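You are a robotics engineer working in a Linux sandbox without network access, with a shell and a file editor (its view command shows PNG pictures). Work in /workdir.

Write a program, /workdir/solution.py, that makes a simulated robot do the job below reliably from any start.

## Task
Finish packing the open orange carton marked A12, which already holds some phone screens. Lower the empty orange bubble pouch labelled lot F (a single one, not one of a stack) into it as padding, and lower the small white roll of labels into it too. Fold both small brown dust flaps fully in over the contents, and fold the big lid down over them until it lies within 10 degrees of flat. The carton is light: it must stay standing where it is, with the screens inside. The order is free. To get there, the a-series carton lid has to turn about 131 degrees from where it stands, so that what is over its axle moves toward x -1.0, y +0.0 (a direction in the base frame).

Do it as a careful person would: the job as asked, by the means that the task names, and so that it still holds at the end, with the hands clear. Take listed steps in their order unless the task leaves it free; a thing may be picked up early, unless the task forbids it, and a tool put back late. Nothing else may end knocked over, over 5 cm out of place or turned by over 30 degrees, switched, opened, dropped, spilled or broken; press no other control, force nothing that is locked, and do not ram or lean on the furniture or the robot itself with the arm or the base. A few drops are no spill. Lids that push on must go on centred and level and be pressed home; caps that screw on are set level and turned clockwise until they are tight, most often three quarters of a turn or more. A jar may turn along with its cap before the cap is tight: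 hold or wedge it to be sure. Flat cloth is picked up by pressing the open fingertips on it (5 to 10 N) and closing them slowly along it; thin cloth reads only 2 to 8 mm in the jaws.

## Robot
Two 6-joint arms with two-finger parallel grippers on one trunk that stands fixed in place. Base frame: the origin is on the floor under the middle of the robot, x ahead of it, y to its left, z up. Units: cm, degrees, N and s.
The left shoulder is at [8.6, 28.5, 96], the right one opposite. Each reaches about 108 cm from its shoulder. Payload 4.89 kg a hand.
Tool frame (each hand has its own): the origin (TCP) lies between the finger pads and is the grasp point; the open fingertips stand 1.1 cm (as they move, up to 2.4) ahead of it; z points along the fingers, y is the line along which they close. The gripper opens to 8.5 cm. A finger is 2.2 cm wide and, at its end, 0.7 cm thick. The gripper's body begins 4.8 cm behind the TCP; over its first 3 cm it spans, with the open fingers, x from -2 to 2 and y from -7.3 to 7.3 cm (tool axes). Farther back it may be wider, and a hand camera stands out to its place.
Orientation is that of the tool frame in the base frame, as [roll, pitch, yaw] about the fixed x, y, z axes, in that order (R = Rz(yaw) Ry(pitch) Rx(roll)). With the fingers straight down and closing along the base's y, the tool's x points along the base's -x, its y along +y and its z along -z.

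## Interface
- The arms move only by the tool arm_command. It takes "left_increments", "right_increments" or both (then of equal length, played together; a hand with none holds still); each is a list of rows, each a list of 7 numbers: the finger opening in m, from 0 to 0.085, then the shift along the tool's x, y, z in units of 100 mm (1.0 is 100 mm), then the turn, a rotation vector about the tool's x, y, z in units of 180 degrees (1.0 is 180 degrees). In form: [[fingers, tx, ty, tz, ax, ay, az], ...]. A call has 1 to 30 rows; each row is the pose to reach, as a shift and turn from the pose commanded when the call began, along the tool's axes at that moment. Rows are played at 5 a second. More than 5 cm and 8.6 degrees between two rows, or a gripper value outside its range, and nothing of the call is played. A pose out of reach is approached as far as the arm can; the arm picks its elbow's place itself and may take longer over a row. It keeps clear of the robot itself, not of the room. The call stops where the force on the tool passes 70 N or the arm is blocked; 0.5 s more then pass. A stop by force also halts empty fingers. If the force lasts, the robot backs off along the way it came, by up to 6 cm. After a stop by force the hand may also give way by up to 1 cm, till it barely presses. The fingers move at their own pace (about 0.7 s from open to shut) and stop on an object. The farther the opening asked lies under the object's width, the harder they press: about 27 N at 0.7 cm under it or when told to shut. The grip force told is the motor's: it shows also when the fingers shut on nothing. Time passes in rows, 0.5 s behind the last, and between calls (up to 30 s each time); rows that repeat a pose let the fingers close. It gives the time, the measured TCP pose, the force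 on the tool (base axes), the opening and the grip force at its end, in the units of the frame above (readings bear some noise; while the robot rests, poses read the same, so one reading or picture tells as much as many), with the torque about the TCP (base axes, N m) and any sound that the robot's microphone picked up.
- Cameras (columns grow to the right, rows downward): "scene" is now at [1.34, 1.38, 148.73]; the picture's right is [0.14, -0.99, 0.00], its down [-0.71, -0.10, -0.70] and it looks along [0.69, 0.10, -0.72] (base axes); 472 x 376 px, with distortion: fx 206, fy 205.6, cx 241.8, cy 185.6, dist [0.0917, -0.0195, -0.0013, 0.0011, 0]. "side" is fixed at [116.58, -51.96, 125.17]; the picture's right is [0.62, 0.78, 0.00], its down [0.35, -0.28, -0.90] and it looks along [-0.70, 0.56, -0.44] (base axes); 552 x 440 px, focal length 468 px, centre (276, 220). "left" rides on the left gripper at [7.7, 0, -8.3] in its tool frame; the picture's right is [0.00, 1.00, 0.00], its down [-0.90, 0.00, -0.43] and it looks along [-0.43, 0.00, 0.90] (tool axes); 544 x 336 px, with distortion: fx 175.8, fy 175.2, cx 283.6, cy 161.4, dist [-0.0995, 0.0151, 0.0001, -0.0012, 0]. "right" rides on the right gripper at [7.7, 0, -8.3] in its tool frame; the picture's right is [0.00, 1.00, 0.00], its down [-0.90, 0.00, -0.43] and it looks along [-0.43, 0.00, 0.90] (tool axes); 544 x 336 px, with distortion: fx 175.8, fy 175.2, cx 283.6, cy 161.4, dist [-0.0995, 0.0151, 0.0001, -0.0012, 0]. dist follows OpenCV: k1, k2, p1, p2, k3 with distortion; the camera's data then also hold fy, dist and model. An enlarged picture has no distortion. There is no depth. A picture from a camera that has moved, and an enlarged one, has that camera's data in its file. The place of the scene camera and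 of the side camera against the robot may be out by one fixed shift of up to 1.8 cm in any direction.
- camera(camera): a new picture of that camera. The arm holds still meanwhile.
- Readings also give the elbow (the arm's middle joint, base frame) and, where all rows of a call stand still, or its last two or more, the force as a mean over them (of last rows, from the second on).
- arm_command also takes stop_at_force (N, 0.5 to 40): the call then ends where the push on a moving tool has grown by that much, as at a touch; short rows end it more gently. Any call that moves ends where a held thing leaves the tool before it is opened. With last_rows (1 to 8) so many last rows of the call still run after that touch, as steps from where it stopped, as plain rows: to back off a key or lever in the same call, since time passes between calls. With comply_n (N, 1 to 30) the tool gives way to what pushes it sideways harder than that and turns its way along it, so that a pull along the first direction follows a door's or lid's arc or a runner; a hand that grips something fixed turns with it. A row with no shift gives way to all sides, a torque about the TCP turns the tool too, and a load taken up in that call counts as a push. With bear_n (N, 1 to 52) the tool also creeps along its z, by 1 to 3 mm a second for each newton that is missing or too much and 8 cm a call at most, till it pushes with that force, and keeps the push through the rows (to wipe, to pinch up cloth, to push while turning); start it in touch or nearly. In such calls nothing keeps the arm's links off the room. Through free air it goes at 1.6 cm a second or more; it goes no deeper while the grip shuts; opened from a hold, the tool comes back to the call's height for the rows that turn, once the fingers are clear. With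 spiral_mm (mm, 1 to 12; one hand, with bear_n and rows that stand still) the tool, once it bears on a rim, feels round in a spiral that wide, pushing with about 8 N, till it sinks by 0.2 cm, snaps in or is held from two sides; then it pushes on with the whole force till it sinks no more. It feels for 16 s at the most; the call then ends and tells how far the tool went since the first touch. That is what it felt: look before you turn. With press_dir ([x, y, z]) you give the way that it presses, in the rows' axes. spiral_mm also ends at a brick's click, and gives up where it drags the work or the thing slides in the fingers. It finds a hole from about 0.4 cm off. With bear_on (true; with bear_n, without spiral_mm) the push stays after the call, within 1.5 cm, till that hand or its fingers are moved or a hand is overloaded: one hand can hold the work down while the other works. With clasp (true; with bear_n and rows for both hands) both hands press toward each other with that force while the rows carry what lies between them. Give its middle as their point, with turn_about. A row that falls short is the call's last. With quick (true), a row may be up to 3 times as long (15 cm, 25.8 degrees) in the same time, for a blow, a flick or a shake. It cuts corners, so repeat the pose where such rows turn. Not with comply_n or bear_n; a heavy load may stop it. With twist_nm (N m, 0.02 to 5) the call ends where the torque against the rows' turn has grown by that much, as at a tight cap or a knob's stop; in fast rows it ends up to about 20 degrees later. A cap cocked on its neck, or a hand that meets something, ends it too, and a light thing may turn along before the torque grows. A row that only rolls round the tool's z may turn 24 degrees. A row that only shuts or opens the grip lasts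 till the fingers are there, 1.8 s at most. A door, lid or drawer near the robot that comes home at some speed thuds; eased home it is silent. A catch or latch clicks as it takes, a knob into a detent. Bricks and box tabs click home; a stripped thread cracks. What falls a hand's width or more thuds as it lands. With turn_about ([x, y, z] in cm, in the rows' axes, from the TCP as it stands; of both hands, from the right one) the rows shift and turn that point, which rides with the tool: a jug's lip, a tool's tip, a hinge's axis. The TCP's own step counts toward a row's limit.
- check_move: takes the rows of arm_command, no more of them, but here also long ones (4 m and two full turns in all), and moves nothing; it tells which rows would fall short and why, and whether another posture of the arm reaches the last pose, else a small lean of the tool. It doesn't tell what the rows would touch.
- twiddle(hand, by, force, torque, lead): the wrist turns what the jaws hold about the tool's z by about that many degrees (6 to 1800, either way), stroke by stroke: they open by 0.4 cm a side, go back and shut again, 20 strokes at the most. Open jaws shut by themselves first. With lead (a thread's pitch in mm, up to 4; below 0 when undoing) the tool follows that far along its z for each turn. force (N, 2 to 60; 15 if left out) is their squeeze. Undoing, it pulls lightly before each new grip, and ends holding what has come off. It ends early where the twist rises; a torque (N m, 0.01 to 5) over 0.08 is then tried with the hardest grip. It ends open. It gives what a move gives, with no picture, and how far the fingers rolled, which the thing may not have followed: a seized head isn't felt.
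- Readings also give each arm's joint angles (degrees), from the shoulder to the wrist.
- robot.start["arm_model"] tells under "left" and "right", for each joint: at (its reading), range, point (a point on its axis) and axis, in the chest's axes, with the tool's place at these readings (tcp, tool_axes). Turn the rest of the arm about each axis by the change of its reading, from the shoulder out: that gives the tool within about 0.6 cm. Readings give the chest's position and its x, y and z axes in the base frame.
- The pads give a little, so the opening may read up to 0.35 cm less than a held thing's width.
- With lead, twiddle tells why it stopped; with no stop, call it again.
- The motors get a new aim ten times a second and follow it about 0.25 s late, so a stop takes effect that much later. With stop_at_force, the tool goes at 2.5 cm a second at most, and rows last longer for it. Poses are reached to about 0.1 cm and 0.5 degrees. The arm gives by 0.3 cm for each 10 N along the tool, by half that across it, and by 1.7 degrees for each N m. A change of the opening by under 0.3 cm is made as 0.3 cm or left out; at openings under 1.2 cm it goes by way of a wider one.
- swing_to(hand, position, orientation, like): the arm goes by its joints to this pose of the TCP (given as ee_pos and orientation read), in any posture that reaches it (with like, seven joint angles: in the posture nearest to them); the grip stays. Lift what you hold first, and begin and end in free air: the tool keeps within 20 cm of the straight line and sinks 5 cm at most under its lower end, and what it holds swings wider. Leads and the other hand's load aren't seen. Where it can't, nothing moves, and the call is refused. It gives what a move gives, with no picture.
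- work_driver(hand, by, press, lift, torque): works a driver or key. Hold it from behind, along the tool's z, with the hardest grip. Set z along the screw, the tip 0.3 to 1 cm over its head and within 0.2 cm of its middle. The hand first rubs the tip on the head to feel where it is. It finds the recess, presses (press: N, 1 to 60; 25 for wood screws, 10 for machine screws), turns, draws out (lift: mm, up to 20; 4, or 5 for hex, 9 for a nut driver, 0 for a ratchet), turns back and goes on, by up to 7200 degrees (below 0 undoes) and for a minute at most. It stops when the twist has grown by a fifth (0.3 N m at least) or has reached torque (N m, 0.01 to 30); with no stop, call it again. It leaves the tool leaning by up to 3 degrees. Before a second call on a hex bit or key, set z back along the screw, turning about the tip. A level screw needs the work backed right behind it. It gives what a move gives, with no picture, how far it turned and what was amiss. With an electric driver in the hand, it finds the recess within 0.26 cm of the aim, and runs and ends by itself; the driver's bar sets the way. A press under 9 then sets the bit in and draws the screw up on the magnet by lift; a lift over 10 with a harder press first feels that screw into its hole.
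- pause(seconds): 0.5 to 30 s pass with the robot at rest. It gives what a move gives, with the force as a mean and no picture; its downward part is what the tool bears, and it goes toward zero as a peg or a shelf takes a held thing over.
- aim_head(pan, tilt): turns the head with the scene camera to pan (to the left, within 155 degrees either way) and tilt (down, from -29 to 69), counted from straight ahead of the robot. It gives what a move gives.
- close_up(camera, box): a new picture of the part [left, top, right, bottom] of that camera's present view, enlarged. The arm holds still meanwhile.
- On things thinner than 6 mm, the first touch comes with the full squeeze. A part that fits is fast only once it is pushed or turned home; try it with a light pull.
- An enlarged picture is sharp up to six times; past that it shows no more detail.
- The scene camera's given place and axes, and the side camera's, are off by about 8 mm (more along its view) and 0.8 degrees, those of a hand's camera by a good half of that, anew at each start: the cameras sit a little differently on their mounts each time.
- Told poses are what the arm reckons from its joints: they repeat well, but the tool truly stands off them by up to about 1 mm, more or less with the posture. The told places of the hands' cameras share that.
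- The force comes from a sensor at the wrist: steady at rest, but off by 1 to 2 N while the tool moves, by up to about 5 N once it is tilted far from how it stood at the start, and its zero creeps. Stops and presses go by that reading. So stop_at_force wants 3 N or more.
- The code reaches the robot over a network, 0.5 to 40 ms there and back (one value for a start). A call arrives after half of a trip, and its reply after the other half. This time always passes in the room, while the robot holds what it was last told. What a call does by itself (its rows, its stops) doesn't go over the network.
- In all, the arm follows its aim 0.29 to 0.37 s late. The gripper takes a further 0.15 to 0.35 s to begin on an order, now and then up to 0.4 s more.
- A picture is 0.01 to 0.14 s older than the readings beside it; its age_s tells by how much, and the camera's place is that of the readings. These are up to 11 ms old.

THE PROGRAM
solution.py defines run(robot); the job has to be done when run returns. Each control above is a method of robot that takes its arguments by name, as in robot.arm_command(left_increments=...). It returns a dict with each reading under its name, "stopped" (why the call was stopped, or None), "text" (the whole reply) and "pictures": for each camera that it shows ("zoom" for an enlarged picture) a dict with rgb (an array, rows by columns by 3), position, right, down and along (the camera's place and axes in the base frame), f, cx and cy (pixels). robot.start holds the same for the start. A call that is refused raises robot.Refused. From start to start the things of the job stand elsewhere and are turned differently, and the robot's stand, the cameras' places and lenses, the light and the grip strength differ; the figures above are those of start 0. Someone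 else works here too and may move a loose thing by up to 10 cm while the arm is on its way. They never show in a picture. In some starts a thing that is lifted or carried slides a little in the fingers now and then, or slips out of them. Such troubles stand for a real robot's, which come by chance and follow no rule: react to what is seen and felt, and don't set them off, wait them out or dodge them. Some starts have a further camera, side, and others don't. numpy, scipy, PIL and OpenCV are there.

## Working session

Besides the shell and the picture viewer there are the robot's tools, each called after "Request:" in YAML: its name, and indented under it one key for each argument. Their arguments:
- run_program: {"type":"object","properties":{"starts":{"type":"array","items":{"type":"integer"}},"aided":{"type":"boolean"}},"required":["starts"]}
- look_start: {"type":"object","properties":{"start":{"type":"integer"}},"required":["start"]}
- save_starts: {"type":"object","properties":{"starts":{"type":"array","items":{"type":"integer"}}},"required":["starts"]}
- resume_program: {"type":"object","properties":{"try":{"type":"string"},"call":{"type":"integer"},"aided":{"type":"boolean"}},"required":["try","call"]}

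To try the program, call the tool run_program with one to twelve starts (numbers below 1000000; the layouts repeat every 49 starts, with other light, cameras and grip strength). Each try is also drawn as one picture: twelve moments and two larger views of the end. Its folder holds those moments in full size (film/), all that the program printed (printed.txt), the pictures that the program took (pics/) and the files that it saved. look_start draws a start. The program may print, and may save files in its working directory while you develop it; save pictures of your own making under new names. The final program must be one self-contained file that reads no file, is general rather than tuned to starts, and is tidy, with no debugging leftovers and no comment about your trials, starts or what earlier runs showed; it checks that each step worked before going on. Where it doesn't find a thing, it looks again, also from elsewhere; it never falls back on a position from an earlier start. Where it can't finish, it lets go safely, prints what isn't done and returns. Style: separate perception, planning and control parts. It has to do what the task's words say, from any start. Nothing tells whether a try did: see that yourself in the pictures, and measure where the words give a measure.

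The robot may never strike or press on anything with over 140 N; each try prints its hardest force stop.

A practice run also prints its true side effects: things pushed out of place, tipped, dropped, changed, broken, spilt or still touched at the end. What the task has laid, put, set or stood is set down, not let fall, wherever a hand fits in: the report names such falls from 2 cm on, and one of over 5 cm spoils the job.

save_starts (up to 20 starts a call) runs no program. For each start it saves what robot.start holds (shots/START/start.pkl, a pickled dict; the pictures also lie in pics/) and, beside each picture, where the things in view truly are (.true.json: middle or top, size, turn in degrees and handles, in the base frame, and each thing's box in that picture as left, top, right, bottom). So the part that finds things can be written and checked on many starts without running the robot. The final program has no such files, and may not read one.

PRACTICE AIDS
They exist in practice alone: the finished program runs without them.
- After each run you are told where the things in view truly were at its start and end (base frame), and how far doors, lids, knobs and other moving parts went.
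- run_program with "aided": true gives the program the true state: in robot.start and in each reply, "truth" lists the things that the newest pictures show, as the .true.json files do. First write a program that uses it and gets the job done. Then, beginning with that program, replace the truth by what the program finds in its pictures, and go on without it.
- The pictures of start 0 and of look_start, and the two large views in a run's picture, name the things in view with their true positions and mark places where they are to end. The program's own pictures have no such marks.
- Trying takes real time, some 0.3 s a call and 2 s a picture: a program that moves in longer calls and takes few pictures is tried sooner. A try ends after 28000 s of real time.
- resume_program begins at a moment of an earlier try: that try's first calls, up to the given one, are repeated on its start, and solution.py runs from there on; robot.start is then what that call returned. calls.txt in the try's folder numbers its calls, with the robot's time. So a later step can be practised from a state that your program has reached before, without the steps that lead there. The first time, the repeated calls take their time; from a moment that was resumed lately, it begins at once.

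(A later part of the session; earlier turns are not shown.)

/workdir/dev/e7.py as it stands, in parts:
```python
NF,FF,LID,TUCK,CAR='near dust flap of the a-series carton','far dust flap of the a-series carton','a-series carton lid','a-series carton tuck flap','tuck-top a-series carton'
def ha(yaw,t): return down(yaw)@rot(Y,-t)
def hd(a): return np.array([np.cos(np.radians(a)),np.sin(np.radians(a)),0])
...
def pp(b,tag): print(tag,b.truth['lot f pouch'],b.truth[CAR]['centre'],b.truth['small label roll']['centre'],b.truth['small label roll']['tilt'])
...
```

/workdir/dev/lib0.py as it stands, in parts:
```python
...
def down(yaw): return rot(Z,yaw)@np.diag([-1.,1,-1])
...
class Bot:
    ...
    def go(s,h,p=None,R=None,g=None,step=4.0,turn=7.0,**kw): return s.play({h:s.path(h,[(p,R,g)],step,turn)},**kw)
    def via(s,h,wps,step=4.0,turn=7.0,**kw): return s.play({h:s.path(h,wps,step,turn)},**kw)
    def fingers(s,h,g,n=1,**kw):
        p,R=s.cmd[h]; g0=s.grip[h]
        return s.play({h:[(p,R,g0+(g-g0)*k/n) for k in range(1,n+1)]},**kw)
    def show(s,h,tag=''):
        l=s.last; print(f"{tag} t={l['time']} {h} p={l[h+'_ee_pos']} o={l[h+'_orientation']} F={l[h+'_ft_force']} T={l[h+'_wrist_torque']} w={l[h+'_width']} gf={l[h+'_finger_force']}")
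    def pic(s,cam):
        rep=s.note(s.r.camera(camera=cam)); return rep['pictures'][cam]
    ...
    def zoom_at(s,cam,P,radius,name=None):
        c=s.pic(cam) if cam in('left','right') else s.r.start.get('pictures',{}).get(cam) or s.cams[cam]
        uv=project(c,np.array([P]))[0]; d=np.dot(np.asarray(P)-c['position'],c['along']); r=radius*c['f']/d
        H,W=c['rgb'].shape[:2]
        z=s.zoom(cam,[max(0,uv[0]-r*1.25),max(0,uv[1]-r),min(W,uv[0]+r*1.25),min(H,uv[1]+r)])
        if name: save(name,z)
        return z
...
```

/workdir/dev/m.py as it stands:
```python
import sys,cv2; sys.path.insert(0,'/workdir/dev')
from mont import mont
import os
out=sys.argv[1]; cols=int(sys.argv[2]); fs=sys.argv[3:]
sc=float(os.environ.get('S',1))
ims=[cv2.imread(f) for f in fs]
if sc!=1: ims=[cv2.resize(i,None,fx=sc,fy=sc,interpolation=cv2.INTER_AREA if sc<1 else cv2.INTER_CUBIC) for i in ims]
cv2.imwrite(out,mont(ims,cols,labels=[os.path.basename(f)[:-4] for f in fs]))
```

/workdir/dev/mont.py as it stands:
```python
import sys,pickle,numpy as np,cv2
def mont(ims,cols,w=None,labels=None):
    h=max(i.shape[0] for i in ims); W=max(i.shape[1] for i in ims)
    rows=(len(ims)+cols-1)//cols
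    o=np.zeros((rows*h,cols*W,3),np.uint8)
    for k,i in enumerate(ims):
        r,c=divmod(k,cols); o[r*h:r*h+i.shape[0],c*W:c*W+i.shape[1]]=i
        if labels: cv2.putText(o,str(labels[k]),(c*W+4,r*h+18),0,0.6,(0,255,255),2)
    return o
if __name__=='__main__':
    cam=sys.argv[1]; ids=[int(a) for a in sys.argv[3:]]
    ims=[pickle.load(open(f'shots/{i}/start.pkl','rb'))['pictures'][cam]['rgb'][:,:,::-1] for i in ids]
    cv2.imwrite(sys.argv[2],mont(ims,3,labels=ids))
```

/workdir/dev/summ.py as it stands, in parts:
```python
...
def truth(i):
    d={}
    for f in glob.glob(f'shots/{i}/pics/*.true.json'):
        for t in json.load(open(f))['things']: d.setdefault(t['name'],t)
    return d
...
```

View /workdir/v/a.png

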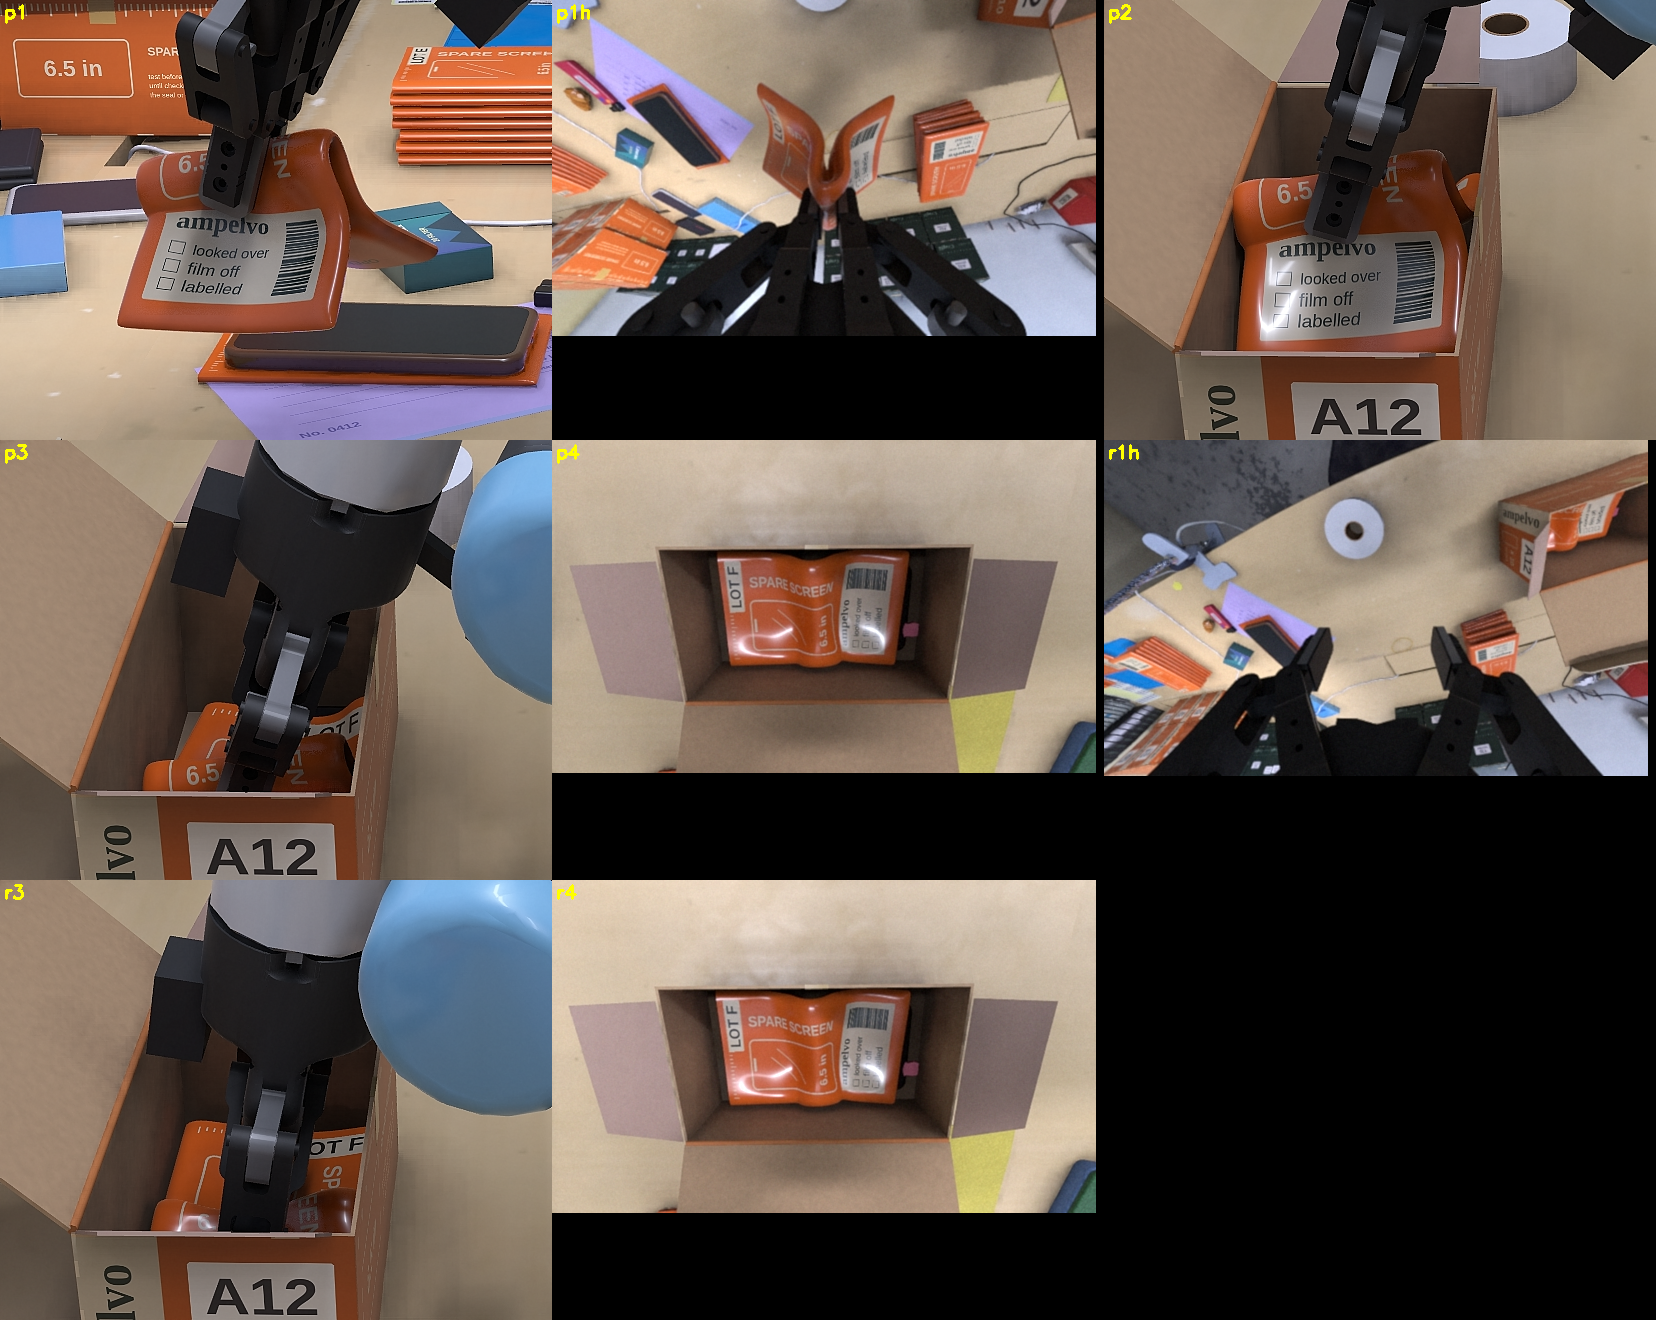

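```bash
cd /workdir; cat > dev/e8.py <<'E'
def pinch(b,yawoff,t,w,tag,spread=True):
    b.pic('scene'); b.pic('side')
    P=np.array(b.truth['lot f pouch']['centre']); co=np.array(b.truth['lot f pouch']['corners']); e=co[1]-co[2]; yaw=np.degrees(np.arctan2(e[1],e[0]))-90+yawoff
    R=ha(yaw,t); tip=np.sqrt(5.7**2-(w/2-.6)**2)-3.3; G=P+[0,0,0.4]-R[:,2]*tip+Z*1.1*np.sin(np.radians(abs(t)))+hd(yaw)*1.1*np.sign(t)*np.cos(np.radians(t))
    b.via(h,[(b.cmd[h][0]*[1,1,0]+[0,0,90],None,w),(G+Z*12,R,w),(G+Z*1.0,R,w)])
    b.go(h,G-Z*1.5,step=0.3,stop_at_force=5); b.show(h,'touch'); print(G)
    b.fingers(h,0,n=12,bear_n=7,press_dir=(R.T@-Z).tolist()); b.show(h,'pinch'); G=b.cmd[h][0]
    b.go(h,G+Z*10,step=2); b.show(h,'lift'); b.zoom_at(h,b.cmd[h][0]-Z*3,9,tag+'a'); pp(b,'hang')
    b.go(h,G+Z*1,step=1); b.go(h,G-Z*2,step=0.3,stop_at_force=4); b.show(h,'down')
    if spread: b.fingers(h,w+1,n=12,bear_n=5,press_dir=(R.T@-Z).tolist())
    else: b.fingers(h,w,n=6)
    b.show(h,'open'); b.go(h,G+Z*10,step=2);b.fingers(h,8.5); b.zoom_at(h,P,10,tag+'b'); pp(b,'laid')
def run(robot):
    b=Bot(robot); T=b.truth; C=np.array(T[CAR]['centre'])
    b.go('right',[35,-55,110],down(0)); b.go(h,[70,-5,103],down(0)); b.go(h,[76,-15,95],down(0))
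    pinch(b,0,15,5,'a'); pinch(b,-40,35,6,'b');  pinch(b,-90,30,5,'c',False)
    P=np.array(b.truth['lot f pouch']['centre']); R=ha(-40,40); G=P+[0,0,0.4]-R[:,2]*2+Z*0.7+hd(-40)*0.8
    b.via(h,[(G+Z*10,R,5),(G+Z*1,R,5)]); b.go(h,G-Z*1.5,step=0.3,stop_at_force=4); b.show(h,'touch')
    b.go(h,b.cmd[h][0]+[3,-6,0],ha(-25,40),step=0.7,bear_n=4,press_dir=(R.T@-Z).tolist()); b.show(h,'drag')
    b.go(h,b.cmd[h][0]+Z*10,g=8.5); b.zoom_at(h,P+[3,-6,0],12,'db'); pp(b,'dragged')
E
(cat dev/lib0.py dev/e7.py dev/e8.py) > solution.py
```

```text
(no output)
```

Request:
run_program:
  starts: [20]
  aided: true

```text
start 20: the program ran to its end; ended at 99 s after 54 calls; force stops 0; side effects: carton was pushed out of place; picture: runs/012_start20/film.png
truly, at the start (base frame, cm): lot f pouch middle [78.9, -15.5, 75.4]; tuck-top a-series carton middle [70.0, 15.0, 80.1], turned 0.0 degrees; small label roll middle [65.9, -13.0, 76.8], turned -59.0 degrees; near dust flap of the a-series carton middle [69.9, 3.7, 86.7], turned to 142.1 degrees (shut 0.0, open 150.0); far dust flap of the a-series carton middle [69.9, 26.3, 86.7], turned to 142.1 degrees (shut 0.0, open 150.0); a-series carton lid middle [78.7, 15.0, 88.9], turned to 135.4 degrees (shut 0.0, open 175.0); a-series carton tuck flap middle [81.6, 15.0, 93.3], turned to 18.0 degrees (shut 4.0, open 90.0); protective film middle [70.1, 15.4, 76.5], its own corners [[66.5, 7.1, 76.4], [73.5, 7.1, 76.5], [73.5, 22.9, 76.5], [66.5, 22.9, 76.4]], 100% lying open; lot f phone screen middle [70.0, 15.0, 76.3], turned 0.0 degrees
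truly, at the end (base frame, cm): lot f pouch middle [79.5, -19.2, 76.4]; tuck-top a-series carton middle [73.9, 4.6, 80.1], turned -4.0 degrees; small label roll middle [65.9, -13.0, 76.8], turned -59.0 degrees; near dust flap of the a-series carton middle [72.9, -6.7, 86.7], turned to 142.1 degrees (shut 0.0, open 150.0); far dust flap of the a-series carton middle [74.7, 15.9, 86.7], turned to 142.1 degrees (shut 0.0, open 150.0); a-series carton lid middle [83.1, 3.9, 88.3], turned to 145.1 degrees (shut 0.0, open 175.0); rubber band middle [90.0, -17.7, 75.2], turned -55.0 degrees; a-series carton tuck flap middle [86.7, 3.6, 92.1], turned to 17.0 degrees (shut 4.0, open 90.0); delivery note middle [75.3, -43.7, 75.0], its own corners [[61.0, -43.5, 75.0], [68.3, -56.1, 75.0], [89.5, -43.9, 75.0], [82.2, -31.3, 75.0]], 100% lying open; bubble pouch middle [96.0, 1.2, 82.1]; bubble pouch middle [96.3, 1.3, 81.2]; mobile phone middle [79.3, -46.0, 76.1], turned -93.0 degrees; bubble pouch middle [95.9, 1.4, 79.5]; bubble pouch middle [96.2, 1.5, 80.3]; lot f phone screen middle [73.9, 4.7, 76.3], turned -4.0 degrees; protective film middle [74.0, 5.0, 76.4], its own corners [[69.8, -2.9, 76.5], [76.7, -3.4, 76.5], [77.9, 12.3, 76.4], [71.0, 12.8, 76.4]], 100% lying open
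truly, parts that move: near dust flap of the a-series carton turns from 0 (shut) to 150 (open) degrees: 142.1 at the start, 142.1 to 142.1 on the way, 142.1 at the end; far dust flap of the a-series carton turns from 0 (shut) to 150 (open) degrees: 142.1 at the start, 142.1 to 142.1 on the way, 142.1 at the end; a-series carton lid turns from 0 (shut) to 175 (open) degrees: 135.4 at the start, 135.4 to 145.1 on the way, 145.1 at the end; a-series carton tuck flap turns from 4 (shut) to 90 (open) degrees: 18 at the start, 17 to 18 on the way, 17 at the end; left cable hatch turns from -1 (shut) to 100 (open) degrees: -0.6 at the start, -0.6 to -0.6 on the way, -0.6 at the end
uch as was asked; the commanded pose now lies on the row's line, as far along as the tool got
down t=51.7 left p=[79.02, -15.26, 78.28] o=[179.7, 35.2, 124.2] F=[0.1, -0.9, 3.6] T=[0.18, 0.03, 0.07] w=0.93 gf=23.5
open t=60.1 left p=[79.02, -15.23, 77.53] o=[179.6, 35.3, 124.1] F=[0.5, -0.5, 1.3] T=[0.09, 0.11, 0.02] w=7.03 gf=0.1
laid {'name': 'lot f pouch', 'centre': [79.1, -15.3, 76.1], 'corners': [[86.4, -10.2, 75.9], [78.0, -6.0, 76.3], [71.7, -20.6, 75.8], [79.8, -24.9, 77.7]], 'top_z': 77.9} [70.0, 15.0, 80.1] [65.9, -13.0, 76.8] 0
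  stopped: stopped in row 9 (left hand): the force on the tool changed by as much as was asked; the commanded pose now lies on the row's line, as far along as the tool got
touch t=68.7 left p=[79.14, -15.24, 77.9] o=[-179.8, 30.1, 67.0] F=[1.8, 0.2, 3.5] T=[0.04, 0.2, -0.12] w=5.03 gf=0.1
[ 79.13 -15.22  78.85]
pinch t=78.3 left p=[79.22, -15.26, 78.13] o=[-179.9, 30.0, 67.0] F=[0.8, 0.1, 6.8] T=[-0.02, 0.21, -0.1] w=0.33 gf=4.6
  stopped: stopped in row 4 (left hand): the held thing left the tool; the commanded pose is now the measured one
lift t=79.4 left p=[79.14, -15.25, 83.89] o=[-179.8, 29.9, 67.1] F=[1.6, 0.4, 0.7] T=[0.0, 0.17, -0.11] w=0.0 gf=21.5
hang {'name': 'lot f pouch', 'centre': [78.8, -15.2, 76.6], 'corners': [[86.3, -10.5, 77.4], [78.2, -6.3, 78.4], [71.1, -19.7, 76.5], [78.8, -24.3, 78.9]], 'top_z': 79.0} [70.0, 15.0, 80.1] [65.9, -13.0, 76.8] 0
  stopped: stopped in row 6 (left hand): the force on the tool changed by as much as was asked; the commanded pose now lies on the row's line, as far along as the tool got
down t=82.8 left p=[79.26, -15.23, 78.19] o=[-179.7, 30.0, 67.1] F=[1.6, -0.1, 3.0] T=[0.03, 0.18, -0.09] w=0.0 gf=22.7
open t=86.4 left p=[79.22, -15.23, 78.09] o=[-179.8, 30.1, 67.1] F=[1.3, -0.1, 0.7] T=[0.02, 0.14, -0.07] w=5.0 gf=0.1
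laid {'name': 'lot f pouch', 'centre': [77.8, -14.6, 76.4], 'corners': [[85.7, -10.5, 76.9], [78.0, -5.6, 78.4], [69.9, -18.9, 77.0], [77.6, -24.1, 77.8]], 'top_z': 78.4} [70.0, 15.0, 80.1] [65.9, -13.0, 76.8] 0
touch t=95.2 left p=[77.56, -14.48, 78.6] o=[179.6, 40.9, 139.9] F=[-0.2, -1.3, 1.2] T=[0.22, 0.05, 0.15] w=5.03 gf=0.1
drag t=97.8 left p=[80.65, -20.28, 78.0] o=[-179.5, 40.0, 155.1] F=[-0.4, -1.1, 1.1] T=[0.16, 0.02, 0.15] w=5.03 gf=0.1
dragged {'name': 'lot f pouch', 'centre': [79.5, -19.2, 76.4], 'corners': [[86.0, -13.1, 76.6], [77.4, -10.4, 78.5], [72.9, -25.4, 77.2], [81.8, -28.4, 77.6]], 'top_z': 78.5} [73.9, 4.6, 80.1] [65.9, -13.0, 76.8] 0
```

```bash
cd /workdir; R=$(ls -d runs/*| tail -1); grep -v stopped $R/printed.txt | cut -c1-260 | head -22;  S=0.75 python3 dev/m.py v/a.png 4 $R/?a.png $R/db.png $R/[abc]b.png
```

```text
touch t=13.4 left p=[79.47, -15.71, 77.77] o=[179.9, 14.8, 165.1] F=[0.2, -0.8, 3.1] T=[0.16, -0.01, 0.04] w=5.03 gf=0.6
[ 79.41 -15.64  78.09]
pinch t=16.7 left p=[79.49, -15.69, 78.11] o=[-179.8, 14.9, 165.1] F=[0.0, 0.0, 1.7] T=[-0.01, 0.06, 0.01] w=2.85 gf=1.0
lift t=18.3 left p=[79.49, -15.7, 88.06] o=[-179.8, 14.8, 165.1] F=[0.5, -0.6, 0.3] T=[0.07, 0.08, 0.01] w=0.0 gf=19.8
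hang {'name': 'lot f pouch', 'centre': [78.9, -15.4, 75.7], 'corners': [[85.8, -8.4, 75.8], [76.7, -6.0, 76.3], [71.7, -22.3, 76.2], [80.6, -25.4, 75.4]], 'top_z': 77.1} [70.0, 15.0, 80.1] [65.9, -13.0, 76.8] 0
down t=22.5 left p=[79.49, -15.74, 78.14] o=[-179.9, 14.8, 165.1] F=[0.6, -0.4, 1.9] T=[0.07, 0.14, 0.02] w=0.0 gf=20.4
open t=28.1 left p=[79.47, -15.69, 77.6] o=[-179.8, 14.8, 165.1] F=[0.1, -0.8, 2.7] T=[0.1, 0.03, 0.06] w=5.99 gf=0.7
laid {'name': 'lot f pouch', 'centre': [79.1, -15.4, 75.7], 'corners': [[85.9, -8.2, 76.0], [76.8, -6.0, 76.5], [72.2, -22.6, 75.9], [81.1, -25.4, 75.4]], 'top_z': 76.8} [70.0, 15.0, 80.1] [65.9, -13.0, 76.8] 0
touch t=36.5 left p=[79.04, -15.3, 77.72] o=[-180.0, 35.0, 124.6] F=[0.0, -1.3, 1.7] T=[0.18, 0.02, 0.09] w=6.03 gf=0.4
[ 79.   -15.26  78.26]
pinch t=46.2 left p=[79.07, -15.19, 78.13] o=[179.6, 35.4, 124.1] F=[-0.3, -0.5, 7.2] T=[0.15, -0.02, 0.09] w=0.96 gf=24.2
lift t=47.8 left p=[79.06, -15.24, 87.84] o=[179.7, 35.2, 124.2] F=[-0.3, -0.7, 0.0] T=[0.08, -0.03, 0.03] w=0.93 gf=23.0
hang {'name': 'lot f pouch', 'centre': [79.3, -15.7, 84.8], 'corners': [[85.0, -11.2, 81.7], [76.7, -7.3, 83.8], [73.6, -19.2, 82.8], [80.1, -24.7, 86.6]], 'top_z': 87.9} [70.0, 15.0, 80.1] [65.9, -13.0, 76.8] 0
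down t=51.7 left p=[79.02, -15.26, 78.28] o=[179.7, 35.2, 124.2] F=[0.1, -0.9, 3.6] T=[0.18, 0.03, 0.07] w=0.93 gf=23.5
open t=60.1 left p=[79.02, -15.23, 77.53] o=[179.6, 35.3, 124.1] F=[0.5, -0.5, 1.3] T=[0.09, 0.11, 0.02] w=7.03 gf=0.1
laid {'name': 'lot f pouch', 'centre': [79.1, -15.3, 76.1], 'corners': [[86.4, -10.2, 75.9], [78.0, -6.0, 76.3], [71.7, -20.6, 75.8], [79.8, -24.9, 77.7]], 'top_z': 77.9} [70.0, 15.0, 80.1] [65.9, -13.0, 76.8] 0
touch t=68.7 left p=[79.14, -15.24, 77.9] o=[-179.8, 30.1, 67.0] F=[1.8, 0.2, 3.5] T=[0.04, 0.2, -0.12] w=5.03 gf=0.1
[ 79.13 -15.22  78.85]
pinch t=78.3 left p=[79.22, -15.26, 78.13] o=[-179.9, 30.0, 67.0] F=[0.8, 0.1, 6.8] T=[-0.02, 0.21, -0.1] w=0.33 gf=4.6
lift t=79.4 left p=[79.14, -15.25, 83.89] o=[-179.8, 29.9, 67.1] F=[1.6, 0.4, 0.7] T=[0.0, 0.17, -0.11] w=0.0 gf=21.5
hang {'name': 'lot f pouch', 'centre': [78.8, -15.2, 76.6], 'corners': [[86.3, -10.5, 77.4], [78.2, -6.3, 78.4], [71.1, -19.7, 76.5], [78.8, -24.3, 78.9]], 'top_z': 79.0} [70.0, 15.0, 80.1] [65.9, -13.0, 76.8] 0
down t=82.8 left p=[79.26, -15.23, 78.19] o=[-179.7, 30.0, 67.1] F=[1.6, -0.1, 3.0] T=[0.03, 0.18, -0.09] w=0.0 gf=22.7
```

View /workdir/v/a.png

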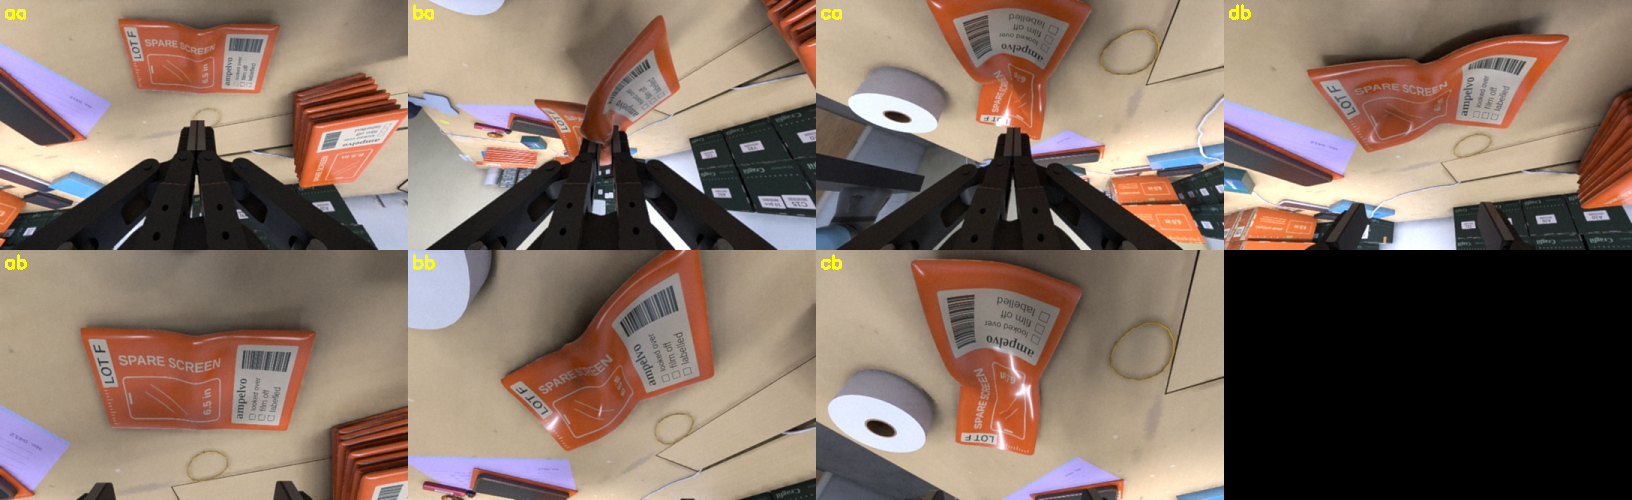

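```bash
cd /workdir && ls -la . src dev | head -100 && cat src/10_model.py
```

```text
.:
total 44
drwxr-xr-x  9 agent agent 4096 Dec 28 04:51 .
drwxr-xr-x 22 root  root  4096 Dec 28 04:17 ..
drwxr-xr-x  2 agent agent 4096 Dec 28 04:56 dev
drwxr-xr-x  2 agent agent 4096 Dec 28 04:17 pics
drwxr-xr-x 11 agent agent 4096 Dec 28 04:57 runs
drwxr-xr-x 51 agent agent 4096 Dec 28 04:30 shots
-rw-r--r--  1 agent agent 8118 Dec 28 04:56 solution.py
drwxr-xr-x  2 agent agent 4096 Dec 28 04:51 src
drwxr-xr-x  3 agent agent 4096 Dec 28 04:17 start0
drwxr-xr-x  2 agent agent 4096 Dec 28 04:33 v

dev:
total 88
drwxr-xr-x 2 agent agent 4096 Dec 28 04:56 .
drwxr-xr-x 9 agent agent 4096 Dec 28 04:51 ..
-rw-r--r-- 1 agent agent 1408 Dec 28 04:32 e1.py
-rw-r--r-- 1 agent agent 1056 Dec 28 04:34 e2.py
-rw-r--r-- 1 agent agent 1369 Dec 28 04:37 e3.py
-rw-r--r-- 1 agent agent 1335 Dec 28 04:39 e4.py
-rw-r--r-- 1 agent agent 1015 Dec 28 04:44 e5.py
-rw-r--r-- 1 agent agent  796 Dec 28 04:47 e6.py
-rw-r--r-- 1 agent agent 2346 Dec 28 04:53 e7.py
-rw-r--r-- 1 agent agent 1675 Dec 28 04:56 e8.py
-rw-r--r-- 1 agent agent 2488 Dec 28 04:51 feas.py
-rw-r--r-- 1 agent agent 4097 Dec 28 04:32 lib0.py
-rw-r--r-- 1 agent agent  398 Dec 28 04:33 m.py
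-rw-r--r-- 1 agent agent  652 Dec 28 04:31 mont.py
-rw-r--r-- 1 agent agent  320 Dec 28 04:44 neck.npy
-rw-r--r-- 1 agent agent 1405 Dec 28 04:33 neck.py
-rw-r--r-- 1 agent agent 2242 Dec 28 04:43 neck2.py
-rw-r--r-- 1 agent agent 1908 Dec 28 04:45 neck3.py
-rw-r--r-- 1 agent agent  542 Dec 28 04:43 ov.py
-rw-r--r-- 1 agent agent  886 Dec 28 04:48 ovg.py
-rw-r--r-- 1 agent agent  934 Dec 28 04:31 summ.py

src:
total 20
drwxr-xr-x 2 agent agent  4096 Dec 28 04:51 .
drwxr-xr-x 9 agent agent  4096 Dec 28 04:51 ..
-rw-r--r-- 1 agent agent 11781 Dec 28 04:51 10_model.py
"""Pack the open carton: lay the pouch and the label roll in it, fold both dust flaps, shut the lid.

Parts, in this order: models (what the things and the robot look like), perception (pictures to
places), planning (places to hand paths), control (hand paths to robot calls) and the job itself.
Units are cm, degrees and N, in the robot's base frame.
"""
import heapq
import itertools
from dataclasses import dataclass, field, replace
from typing import NamedTuple

import cv2
import numpy as np
from scipy.optimize import least_squares
from scipy.spatial.transform import Rotation

# ======================================================================================
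# Models
# ======================================================================================

X, Y, Z = np.eye(3)

BENCH_Z = 75.0

CARTON_WIDTH, CARTON_LENGTH, CARTON_HEIGHT = 10.2, 19.1, 10.3
RIM_Z = BENCH_Z + CARTON_HEIGHT
SCREENS_Z = BENCH_Z + 1.5
CARD = 0.2
LID_LENGTH, TUCK_LENGTH, TUCK_ANGLE = 9.85, 2.0, 18.0
FLAP_LENGTH, FLAP_WIDTH = 4.45, 9.4

POUCH_WIDTH, POUCH_LENGTH, POUCH_HEIGHT = 9.4, 18.2, 0.8
ROLL_RADIUS, ROLL_HEIGHT, CORE_RADIUS = 4.0, 3.6, 1.2

# The lamp's gooseneck and head, from the point of the bench under its clamp.
LAMP_NECK = np.array([[0.0, 0.0, 2.4], [0.4, 0.0, 5.0], [1.5, 1.0, 12.0], [3.9, 5.3, 20.0],
                      [7.1, 12.7, 29.0], [11.8, 22.5, 38.0], [16.0, 26.7, 45.0],
                      [18.4, 26.9, 51.0], [19.4, 25.8, 54.3], [19.7, 22.3, 55.0]])
LAMP_NECK_RADIUS = 0.7
LAMP_BALLS = np.array([[22.0, 17.5, 53.3, 6.0], [1.5, 0.0, 0.0, 5.5]])

OPEN = 8.5
PAD_HALF_WIDTH = 1.1


class Pose(NamedTuple):
    """The place of a tool: the TCP, and the tool's axes as columns."""
    p: np.ndarray
    R: np.ndarray

    def moved(self, shift):
        return Pose(self.p + shift, self.R)


class Plate(NamedTuple):
    """A rectangle of card; its axes are rows: along its two sides, then its outer normal."""
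    middle: np.ndarray
    axes: np.ndarray
    half: np.ndarray

    def local(self, points):
        return (points - self.middle) @ self.axes.T

    def distance(self, points):
        beyond = np.abs(self.local(points)) - self.half
        return np.linalg.norm(np.maximum(beyond, 0), axis=-1) + np.minimum(beyond.max(-1), 0)

    def point(self, a, b):
        """The point at a and b, which run from -1 to 1 over the two sides."""
        return (self.middle + np.multiply.outer(a, self.half[0] * self.axes[0])
                + np.multiply.outer(b, self.half[1] * self.axes[1]))


def unit(v):
    return v / np.linalg.norm(v, axis=-1, keepdims=True)


def wrap(degrees):
    return (degrees + 180) % 360 - 180


def heading(yaw):
    return np.array([np.cos(np.radians(yaw)), np.sin(np.radians(yaw)), 0.0])


def bearing(v):
    return np.degrees(np.arctan2(v[..., 1], v[..., 0]))


def turn(axis, degrees):
    return Rotation.from_rotvec(np.multiply.outer(np.radians(degrees), axis)).as_matrix()


def angle_between(A, B):
    return np.degrees(np.arccos(np.clip((np.sum(A * B) - 1) / 2, -1, 1)))


def hand_axes(yaw, tilt=0.0, side=0.0):
    """Fingers down with the camera looking toward yaw, then leant over the camera and sideways."""
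    return turn(Z, yaw) @ np.diag([-1.0, 1.0, -1.0]) @ turn(Y, -tilt) @ turn(X, side)


def fingertip_reach(opening):
    """How far the fingertips stand ahead of the TCP; they swing back as they open."""
    return np.sqrt(5.7 ** 2 - (opening / 2 - 0.6) ** 2) - 3.3


def chain(points, spacing):
    """Evenly spaced points along a polyline."""
    run = np.r_[0, np.cumsum(np.linalg.norm(np.diff(points, axis=0), axis=1))]
    at = np.linspace(0, run[-1], int(np.ceil(run[-1] / spacing)) + 1)
    return np.stack([np.interp(at, run, column) for column in np.transpose(points)], axis=1)


def hinged_plate(hinge, outward, angle, length, width):
    """A panel on a level crease: shut it points against outward, at 90 degrees it stands up."""
    c, s = np.cos(np.radians(angle)), np.sin(np.radians(angle))
    radial, normal = s * Z - c * outward, c * Z + s * outward
    return Plate(hinge + radial * length / 2, np.array([radial, np.cross(Z, outward), normal]),
                 np.array([length, width, CARD / 2]) / 2)


@dataclass(frozen=True)
class Carton:
    """The carton; yaw points to the wall that bears the lid. Panels: two dust flaps, the lid."""
    middle: np.ndarray
    yaw: float
    angles: tuple = (140.0, 140.0, 135.0)

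    LID = 2

    def with_angle(self, panel, angle):
        return replace(self, angles=self.angles[:panel] + (angle,) + self.angles[panel + 1:])

    def panel(self, index):
        if index == self.LID:
            outward = heading(self.yaw)
            hinge = self.middle + outward * CARTON_WIDTH / 2 + Z * (CARTON_HEIGHT + CARD)
            return hinged_plate(hinge, outward, self.angles[index], LID_LENGTH, CARTON_LENGTH - CARD)
        outward = heading(self.yaw + (-90, 90)[index])
        hinge = self.middle + outward * (CARTON_LENGTH - CARD / 2) / 2 + Z * CARTON_HEIGHT
        return hinged_plate(hinge, outward, self.angles[index], FLAP_LENGTH, FLAP_WIDTH)

    def tuck(self):
        return hinged_plate(self.panel(self.LID).point(1, 0), heading(self.yaw),
                            self.angles[self.LID] - 90 + TUCK_ANGLE, TUCK_LENGTH, CARTON_LENGTH - 1)

    def walls(self):
        walls = []
        for quarter, (depth, width) in enumerate([(CARTON_WIDTH, CARTON_LENGTH),
                                                  (CARTON_LENGTH, CARTON_WIDTH)] * 2):
            outward = heading(self.yaw + 90 * quarter)
            foot = self.middle + outward * (depth - CARD / 2) / 2
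            walls.append(hinged_plate(foot, outward, 90, CARTON_HEIGHT, width))
        return walls

    def plates(self):
        return [self.panel(index) for index in range(3)] + [self.tuck()] + self.walls()


@dataclass(frozen=True)
class Item:
    """A loose thing on the bench: the point under its middle and the bearing of its length."""
    middle: np.ndarray
    yaw: float = 0.0


def lamp_balls(foot, yaw):
    """The lamp as balls (x, y, z, radius)."""
    neck = chain(LAMP_NECK, 1.5)
    balls = np.vstack([np.c_[neck, np.full(len(neck), LAMP_NECK_RADIUS)], LAMP_BALLS])
    return np.c_[balls[:, :3] @ turn(Z, yaw).T + foot, balls[:, 3]]


def finger_balls(opening):
    """Both fingers as balls in the tool frame."""
    tip, half = fingertip_reach(opening), opening / 2
    pads = [[x, s * (half + 0.35), tip - 0.4, 0.4] for s in (-1, 1) for x in (-0.7, 0, 0.7)]
    backs = [[x, s * (half + 0.7), tip - back, 0.65] for s in (-1, 1) for x in (-0.45, 0.45)
             for back in np.arange(1.1, 3.8, 0.5)]
    return np.array(pads + backs)


def body_balls(opening):
    """The gripper's links, housing and cameras as balls in the tool frame."""
    knuckle = np.array([0, opening / 2 + 2.6, fingertip_reach(opening) - 5.2])
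    crank = np.array([0, 5.7 + opening / 11, -6.5 - opening / 3.6])
    link = chain(np.array([knuckle + [0, -1.7, 0.6], knuckle, crank]), 1.3)
    balls = [[x, s * y, z, 0.8] for _, y, z in link for s in (-1, 1) for x in (-0.6, 0.6)]
    balls += [[0, y, z, 2.0] for y, z in ((0, -5.0), (-1, -6.8), (1, -6.8), (-2.2, -8.6), (2.2, -8.6))]
    balls += [[x, y, -11.6, 1.2] for x, y, _ in 2.7 * np.array([heading(a) for a in range(0, 360, 45)])]
    balls += [[8.3, 0, -10.1, 2.1], [5.5, 0, -11.7, 1.0], [-4.3, 0, -9.7, 2.0], [-4.3, 0, -11.4, 2.0]]
    return np.array(balls + [[0, 0, -14.5, 3.9]])


class Arm:
    """Closed-form kinematics of one arm in its elbow-up posture."""

    def __init__(self, name, start):
        model = start["arm_model"][name]
        points = np.array(model["point"]) + start["chest position"]
        across = np.array(model["axis"][1])

        def length_in_plane(v):
            return np.linalg.norm(v - (v @ across) * across)

        self.name = name
        self.base = points[0]
        self.upper = length_in_plane(points[3] - points[1])
        self.fore = length_in_plane(points[4] - points[3])
        self.offset = (points[5] - points[0]) @ across
        self.wrist = np.linalg.norm(points[6] - points[5] - (points[6] - points[5]) @ np.array(
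            model["axis"][6]) * np.array(model["axis"][6]))
        self.tool = abs((np.array(model["tcp"]) - model["point"][5]) @ np.array(model["axis"][6]))
        self.twist_limit = model["range"][6][1]

    def azimuth(self, centre):
        """The bearing of the arm's plane when its wrist's centre is there."""
        span = centre - self.base
        ratio = self.offset / np.linalg.norm(span[..., :2], axis=-1)
        return bearing(span) - np.degrees(np.arcsin(np.clip(ratio, -1, 1)))

    def links(self, P, R):
        """For n poses: the links as balls (n, m, 4), and how far (cm) each is from any limit."""
        pointing = R[:, :, 2]
        centre = P - self.tool * pointing
        azimuth = np.radians(self.azimuth(centre))
        ahead = np.stack([np.cos(azimuth), np.sin(azimuth), 0 * azimuth], axis=1)
        across = np.cross(Z, ahead)
        axle = np.cross(pointing, across)
        bend = np.linalg.norm(axle, axis=1)
        axle = axle / np.maximum(bend, 1e-6)[:, None]
        second = centre - self.wrist * axle
        first = second - self.offset * across
        span = np.linalg.norm(first - self.base, axis=1)
        cosine = (self.upper ** 2 + span ** 2 - self.fore ** 2) / (2 * self.upper * span)
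        rise = np.arcsin((first - self.base)[:, 2] / span) + np.arccos(np.clip(cosine, -1, 1))
        elbow = self.base + self.upper * (ahead * np.cos(rise)[:, None] + Z * np.sin(rise)[:, None])
        twist = np.degrees(np.arccos(np.clip(np.sum(-R[:, :, 0] * axle, axis=1), -1, 1)))
        slack = np.min([self.upper + self.fore - span, (span - 20) / 2,
                        (self.twist_limit - twist) / 4, (bend - 0.4) * 20], axis=0)
        inward = np.sign(self.offset) * across
        rods = [(self.base + 13.5 * inward, elbow + 13.5 * inward, 6.0, 7), (elbow, first, 4.4, 13),
                (first - 1.5 * inward, second, 4.2, 6), (second - 2 * axle, centre, 4.2, 5),
                (centre - 2 * pointing, centre + 7 * pointing, 4.1, 4)]
        balls = [np.c_[a + (b - a) * t, np.full(len(P), radius)]
                 for a, b, radius, count in rods for t in np.linspace(0, 1, count)]
        return np.stack(balls, axis=1), slack

    def lean_and_yaw(self, pose):
        """An orientation as a lean from upright and a yaw, counted the way the wrist can turn."""
        pointing = pose.R[:, 2]
        axis = np.cross(-Z, pointing)
        lean = axis / max(np.linalg.norm(axis), 1e-9) * np.arccos(np.clip(-pointing[2], -1, 1))
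        yaw = bearing(-(Rotation.from_rotvec(-lean).as_matrix() @ pose.R)[:, 0])
        azimuth = self.azimuth(pose.p - self.tool * pointing)
        return lean, azimuth + wrap(yaw - azimuth)

    def between(self, a, b, step=2.0, step_angle=5.0):
        """Evenly spaced poses after a, up to b."""
        (lean_a, yaw_a), (lean_b, yaw_b) = self.lean_and_yaw(a), self.lean_and_yaw(b)
        angle = np.hypot(np.degrees(np.linalg.norm(lean_b - lean_a)), yaw_b - yaw_a)
        count = max(1, int(np.ceil(max(np.linalg.norm(b.p - a.p) / step, angle / step_angle))))
        t = np.arange(1, count + 1) / count
        leans = Rotation.from_rotvec(lean_a + np.outer(t, lean_b - lean_a)).as_matrix()
        axes = leans @ turn(Z, yaw_a + t * (yaw_b - yaw_a)) @ hand_axes(0)
        return [Pose(a.p + share * (b.p - a.p), R) for share, R in zip(t, axes)]

    def along(self, poses, step=2.0, step_angle=5.0):
        """The given poses with evenly spaced ones between them."""
        path = [poses[0]]
        for a, b in zip(poses, poses[1:]):
            path += self.between(a, b, step, step_angle)
        return path
```

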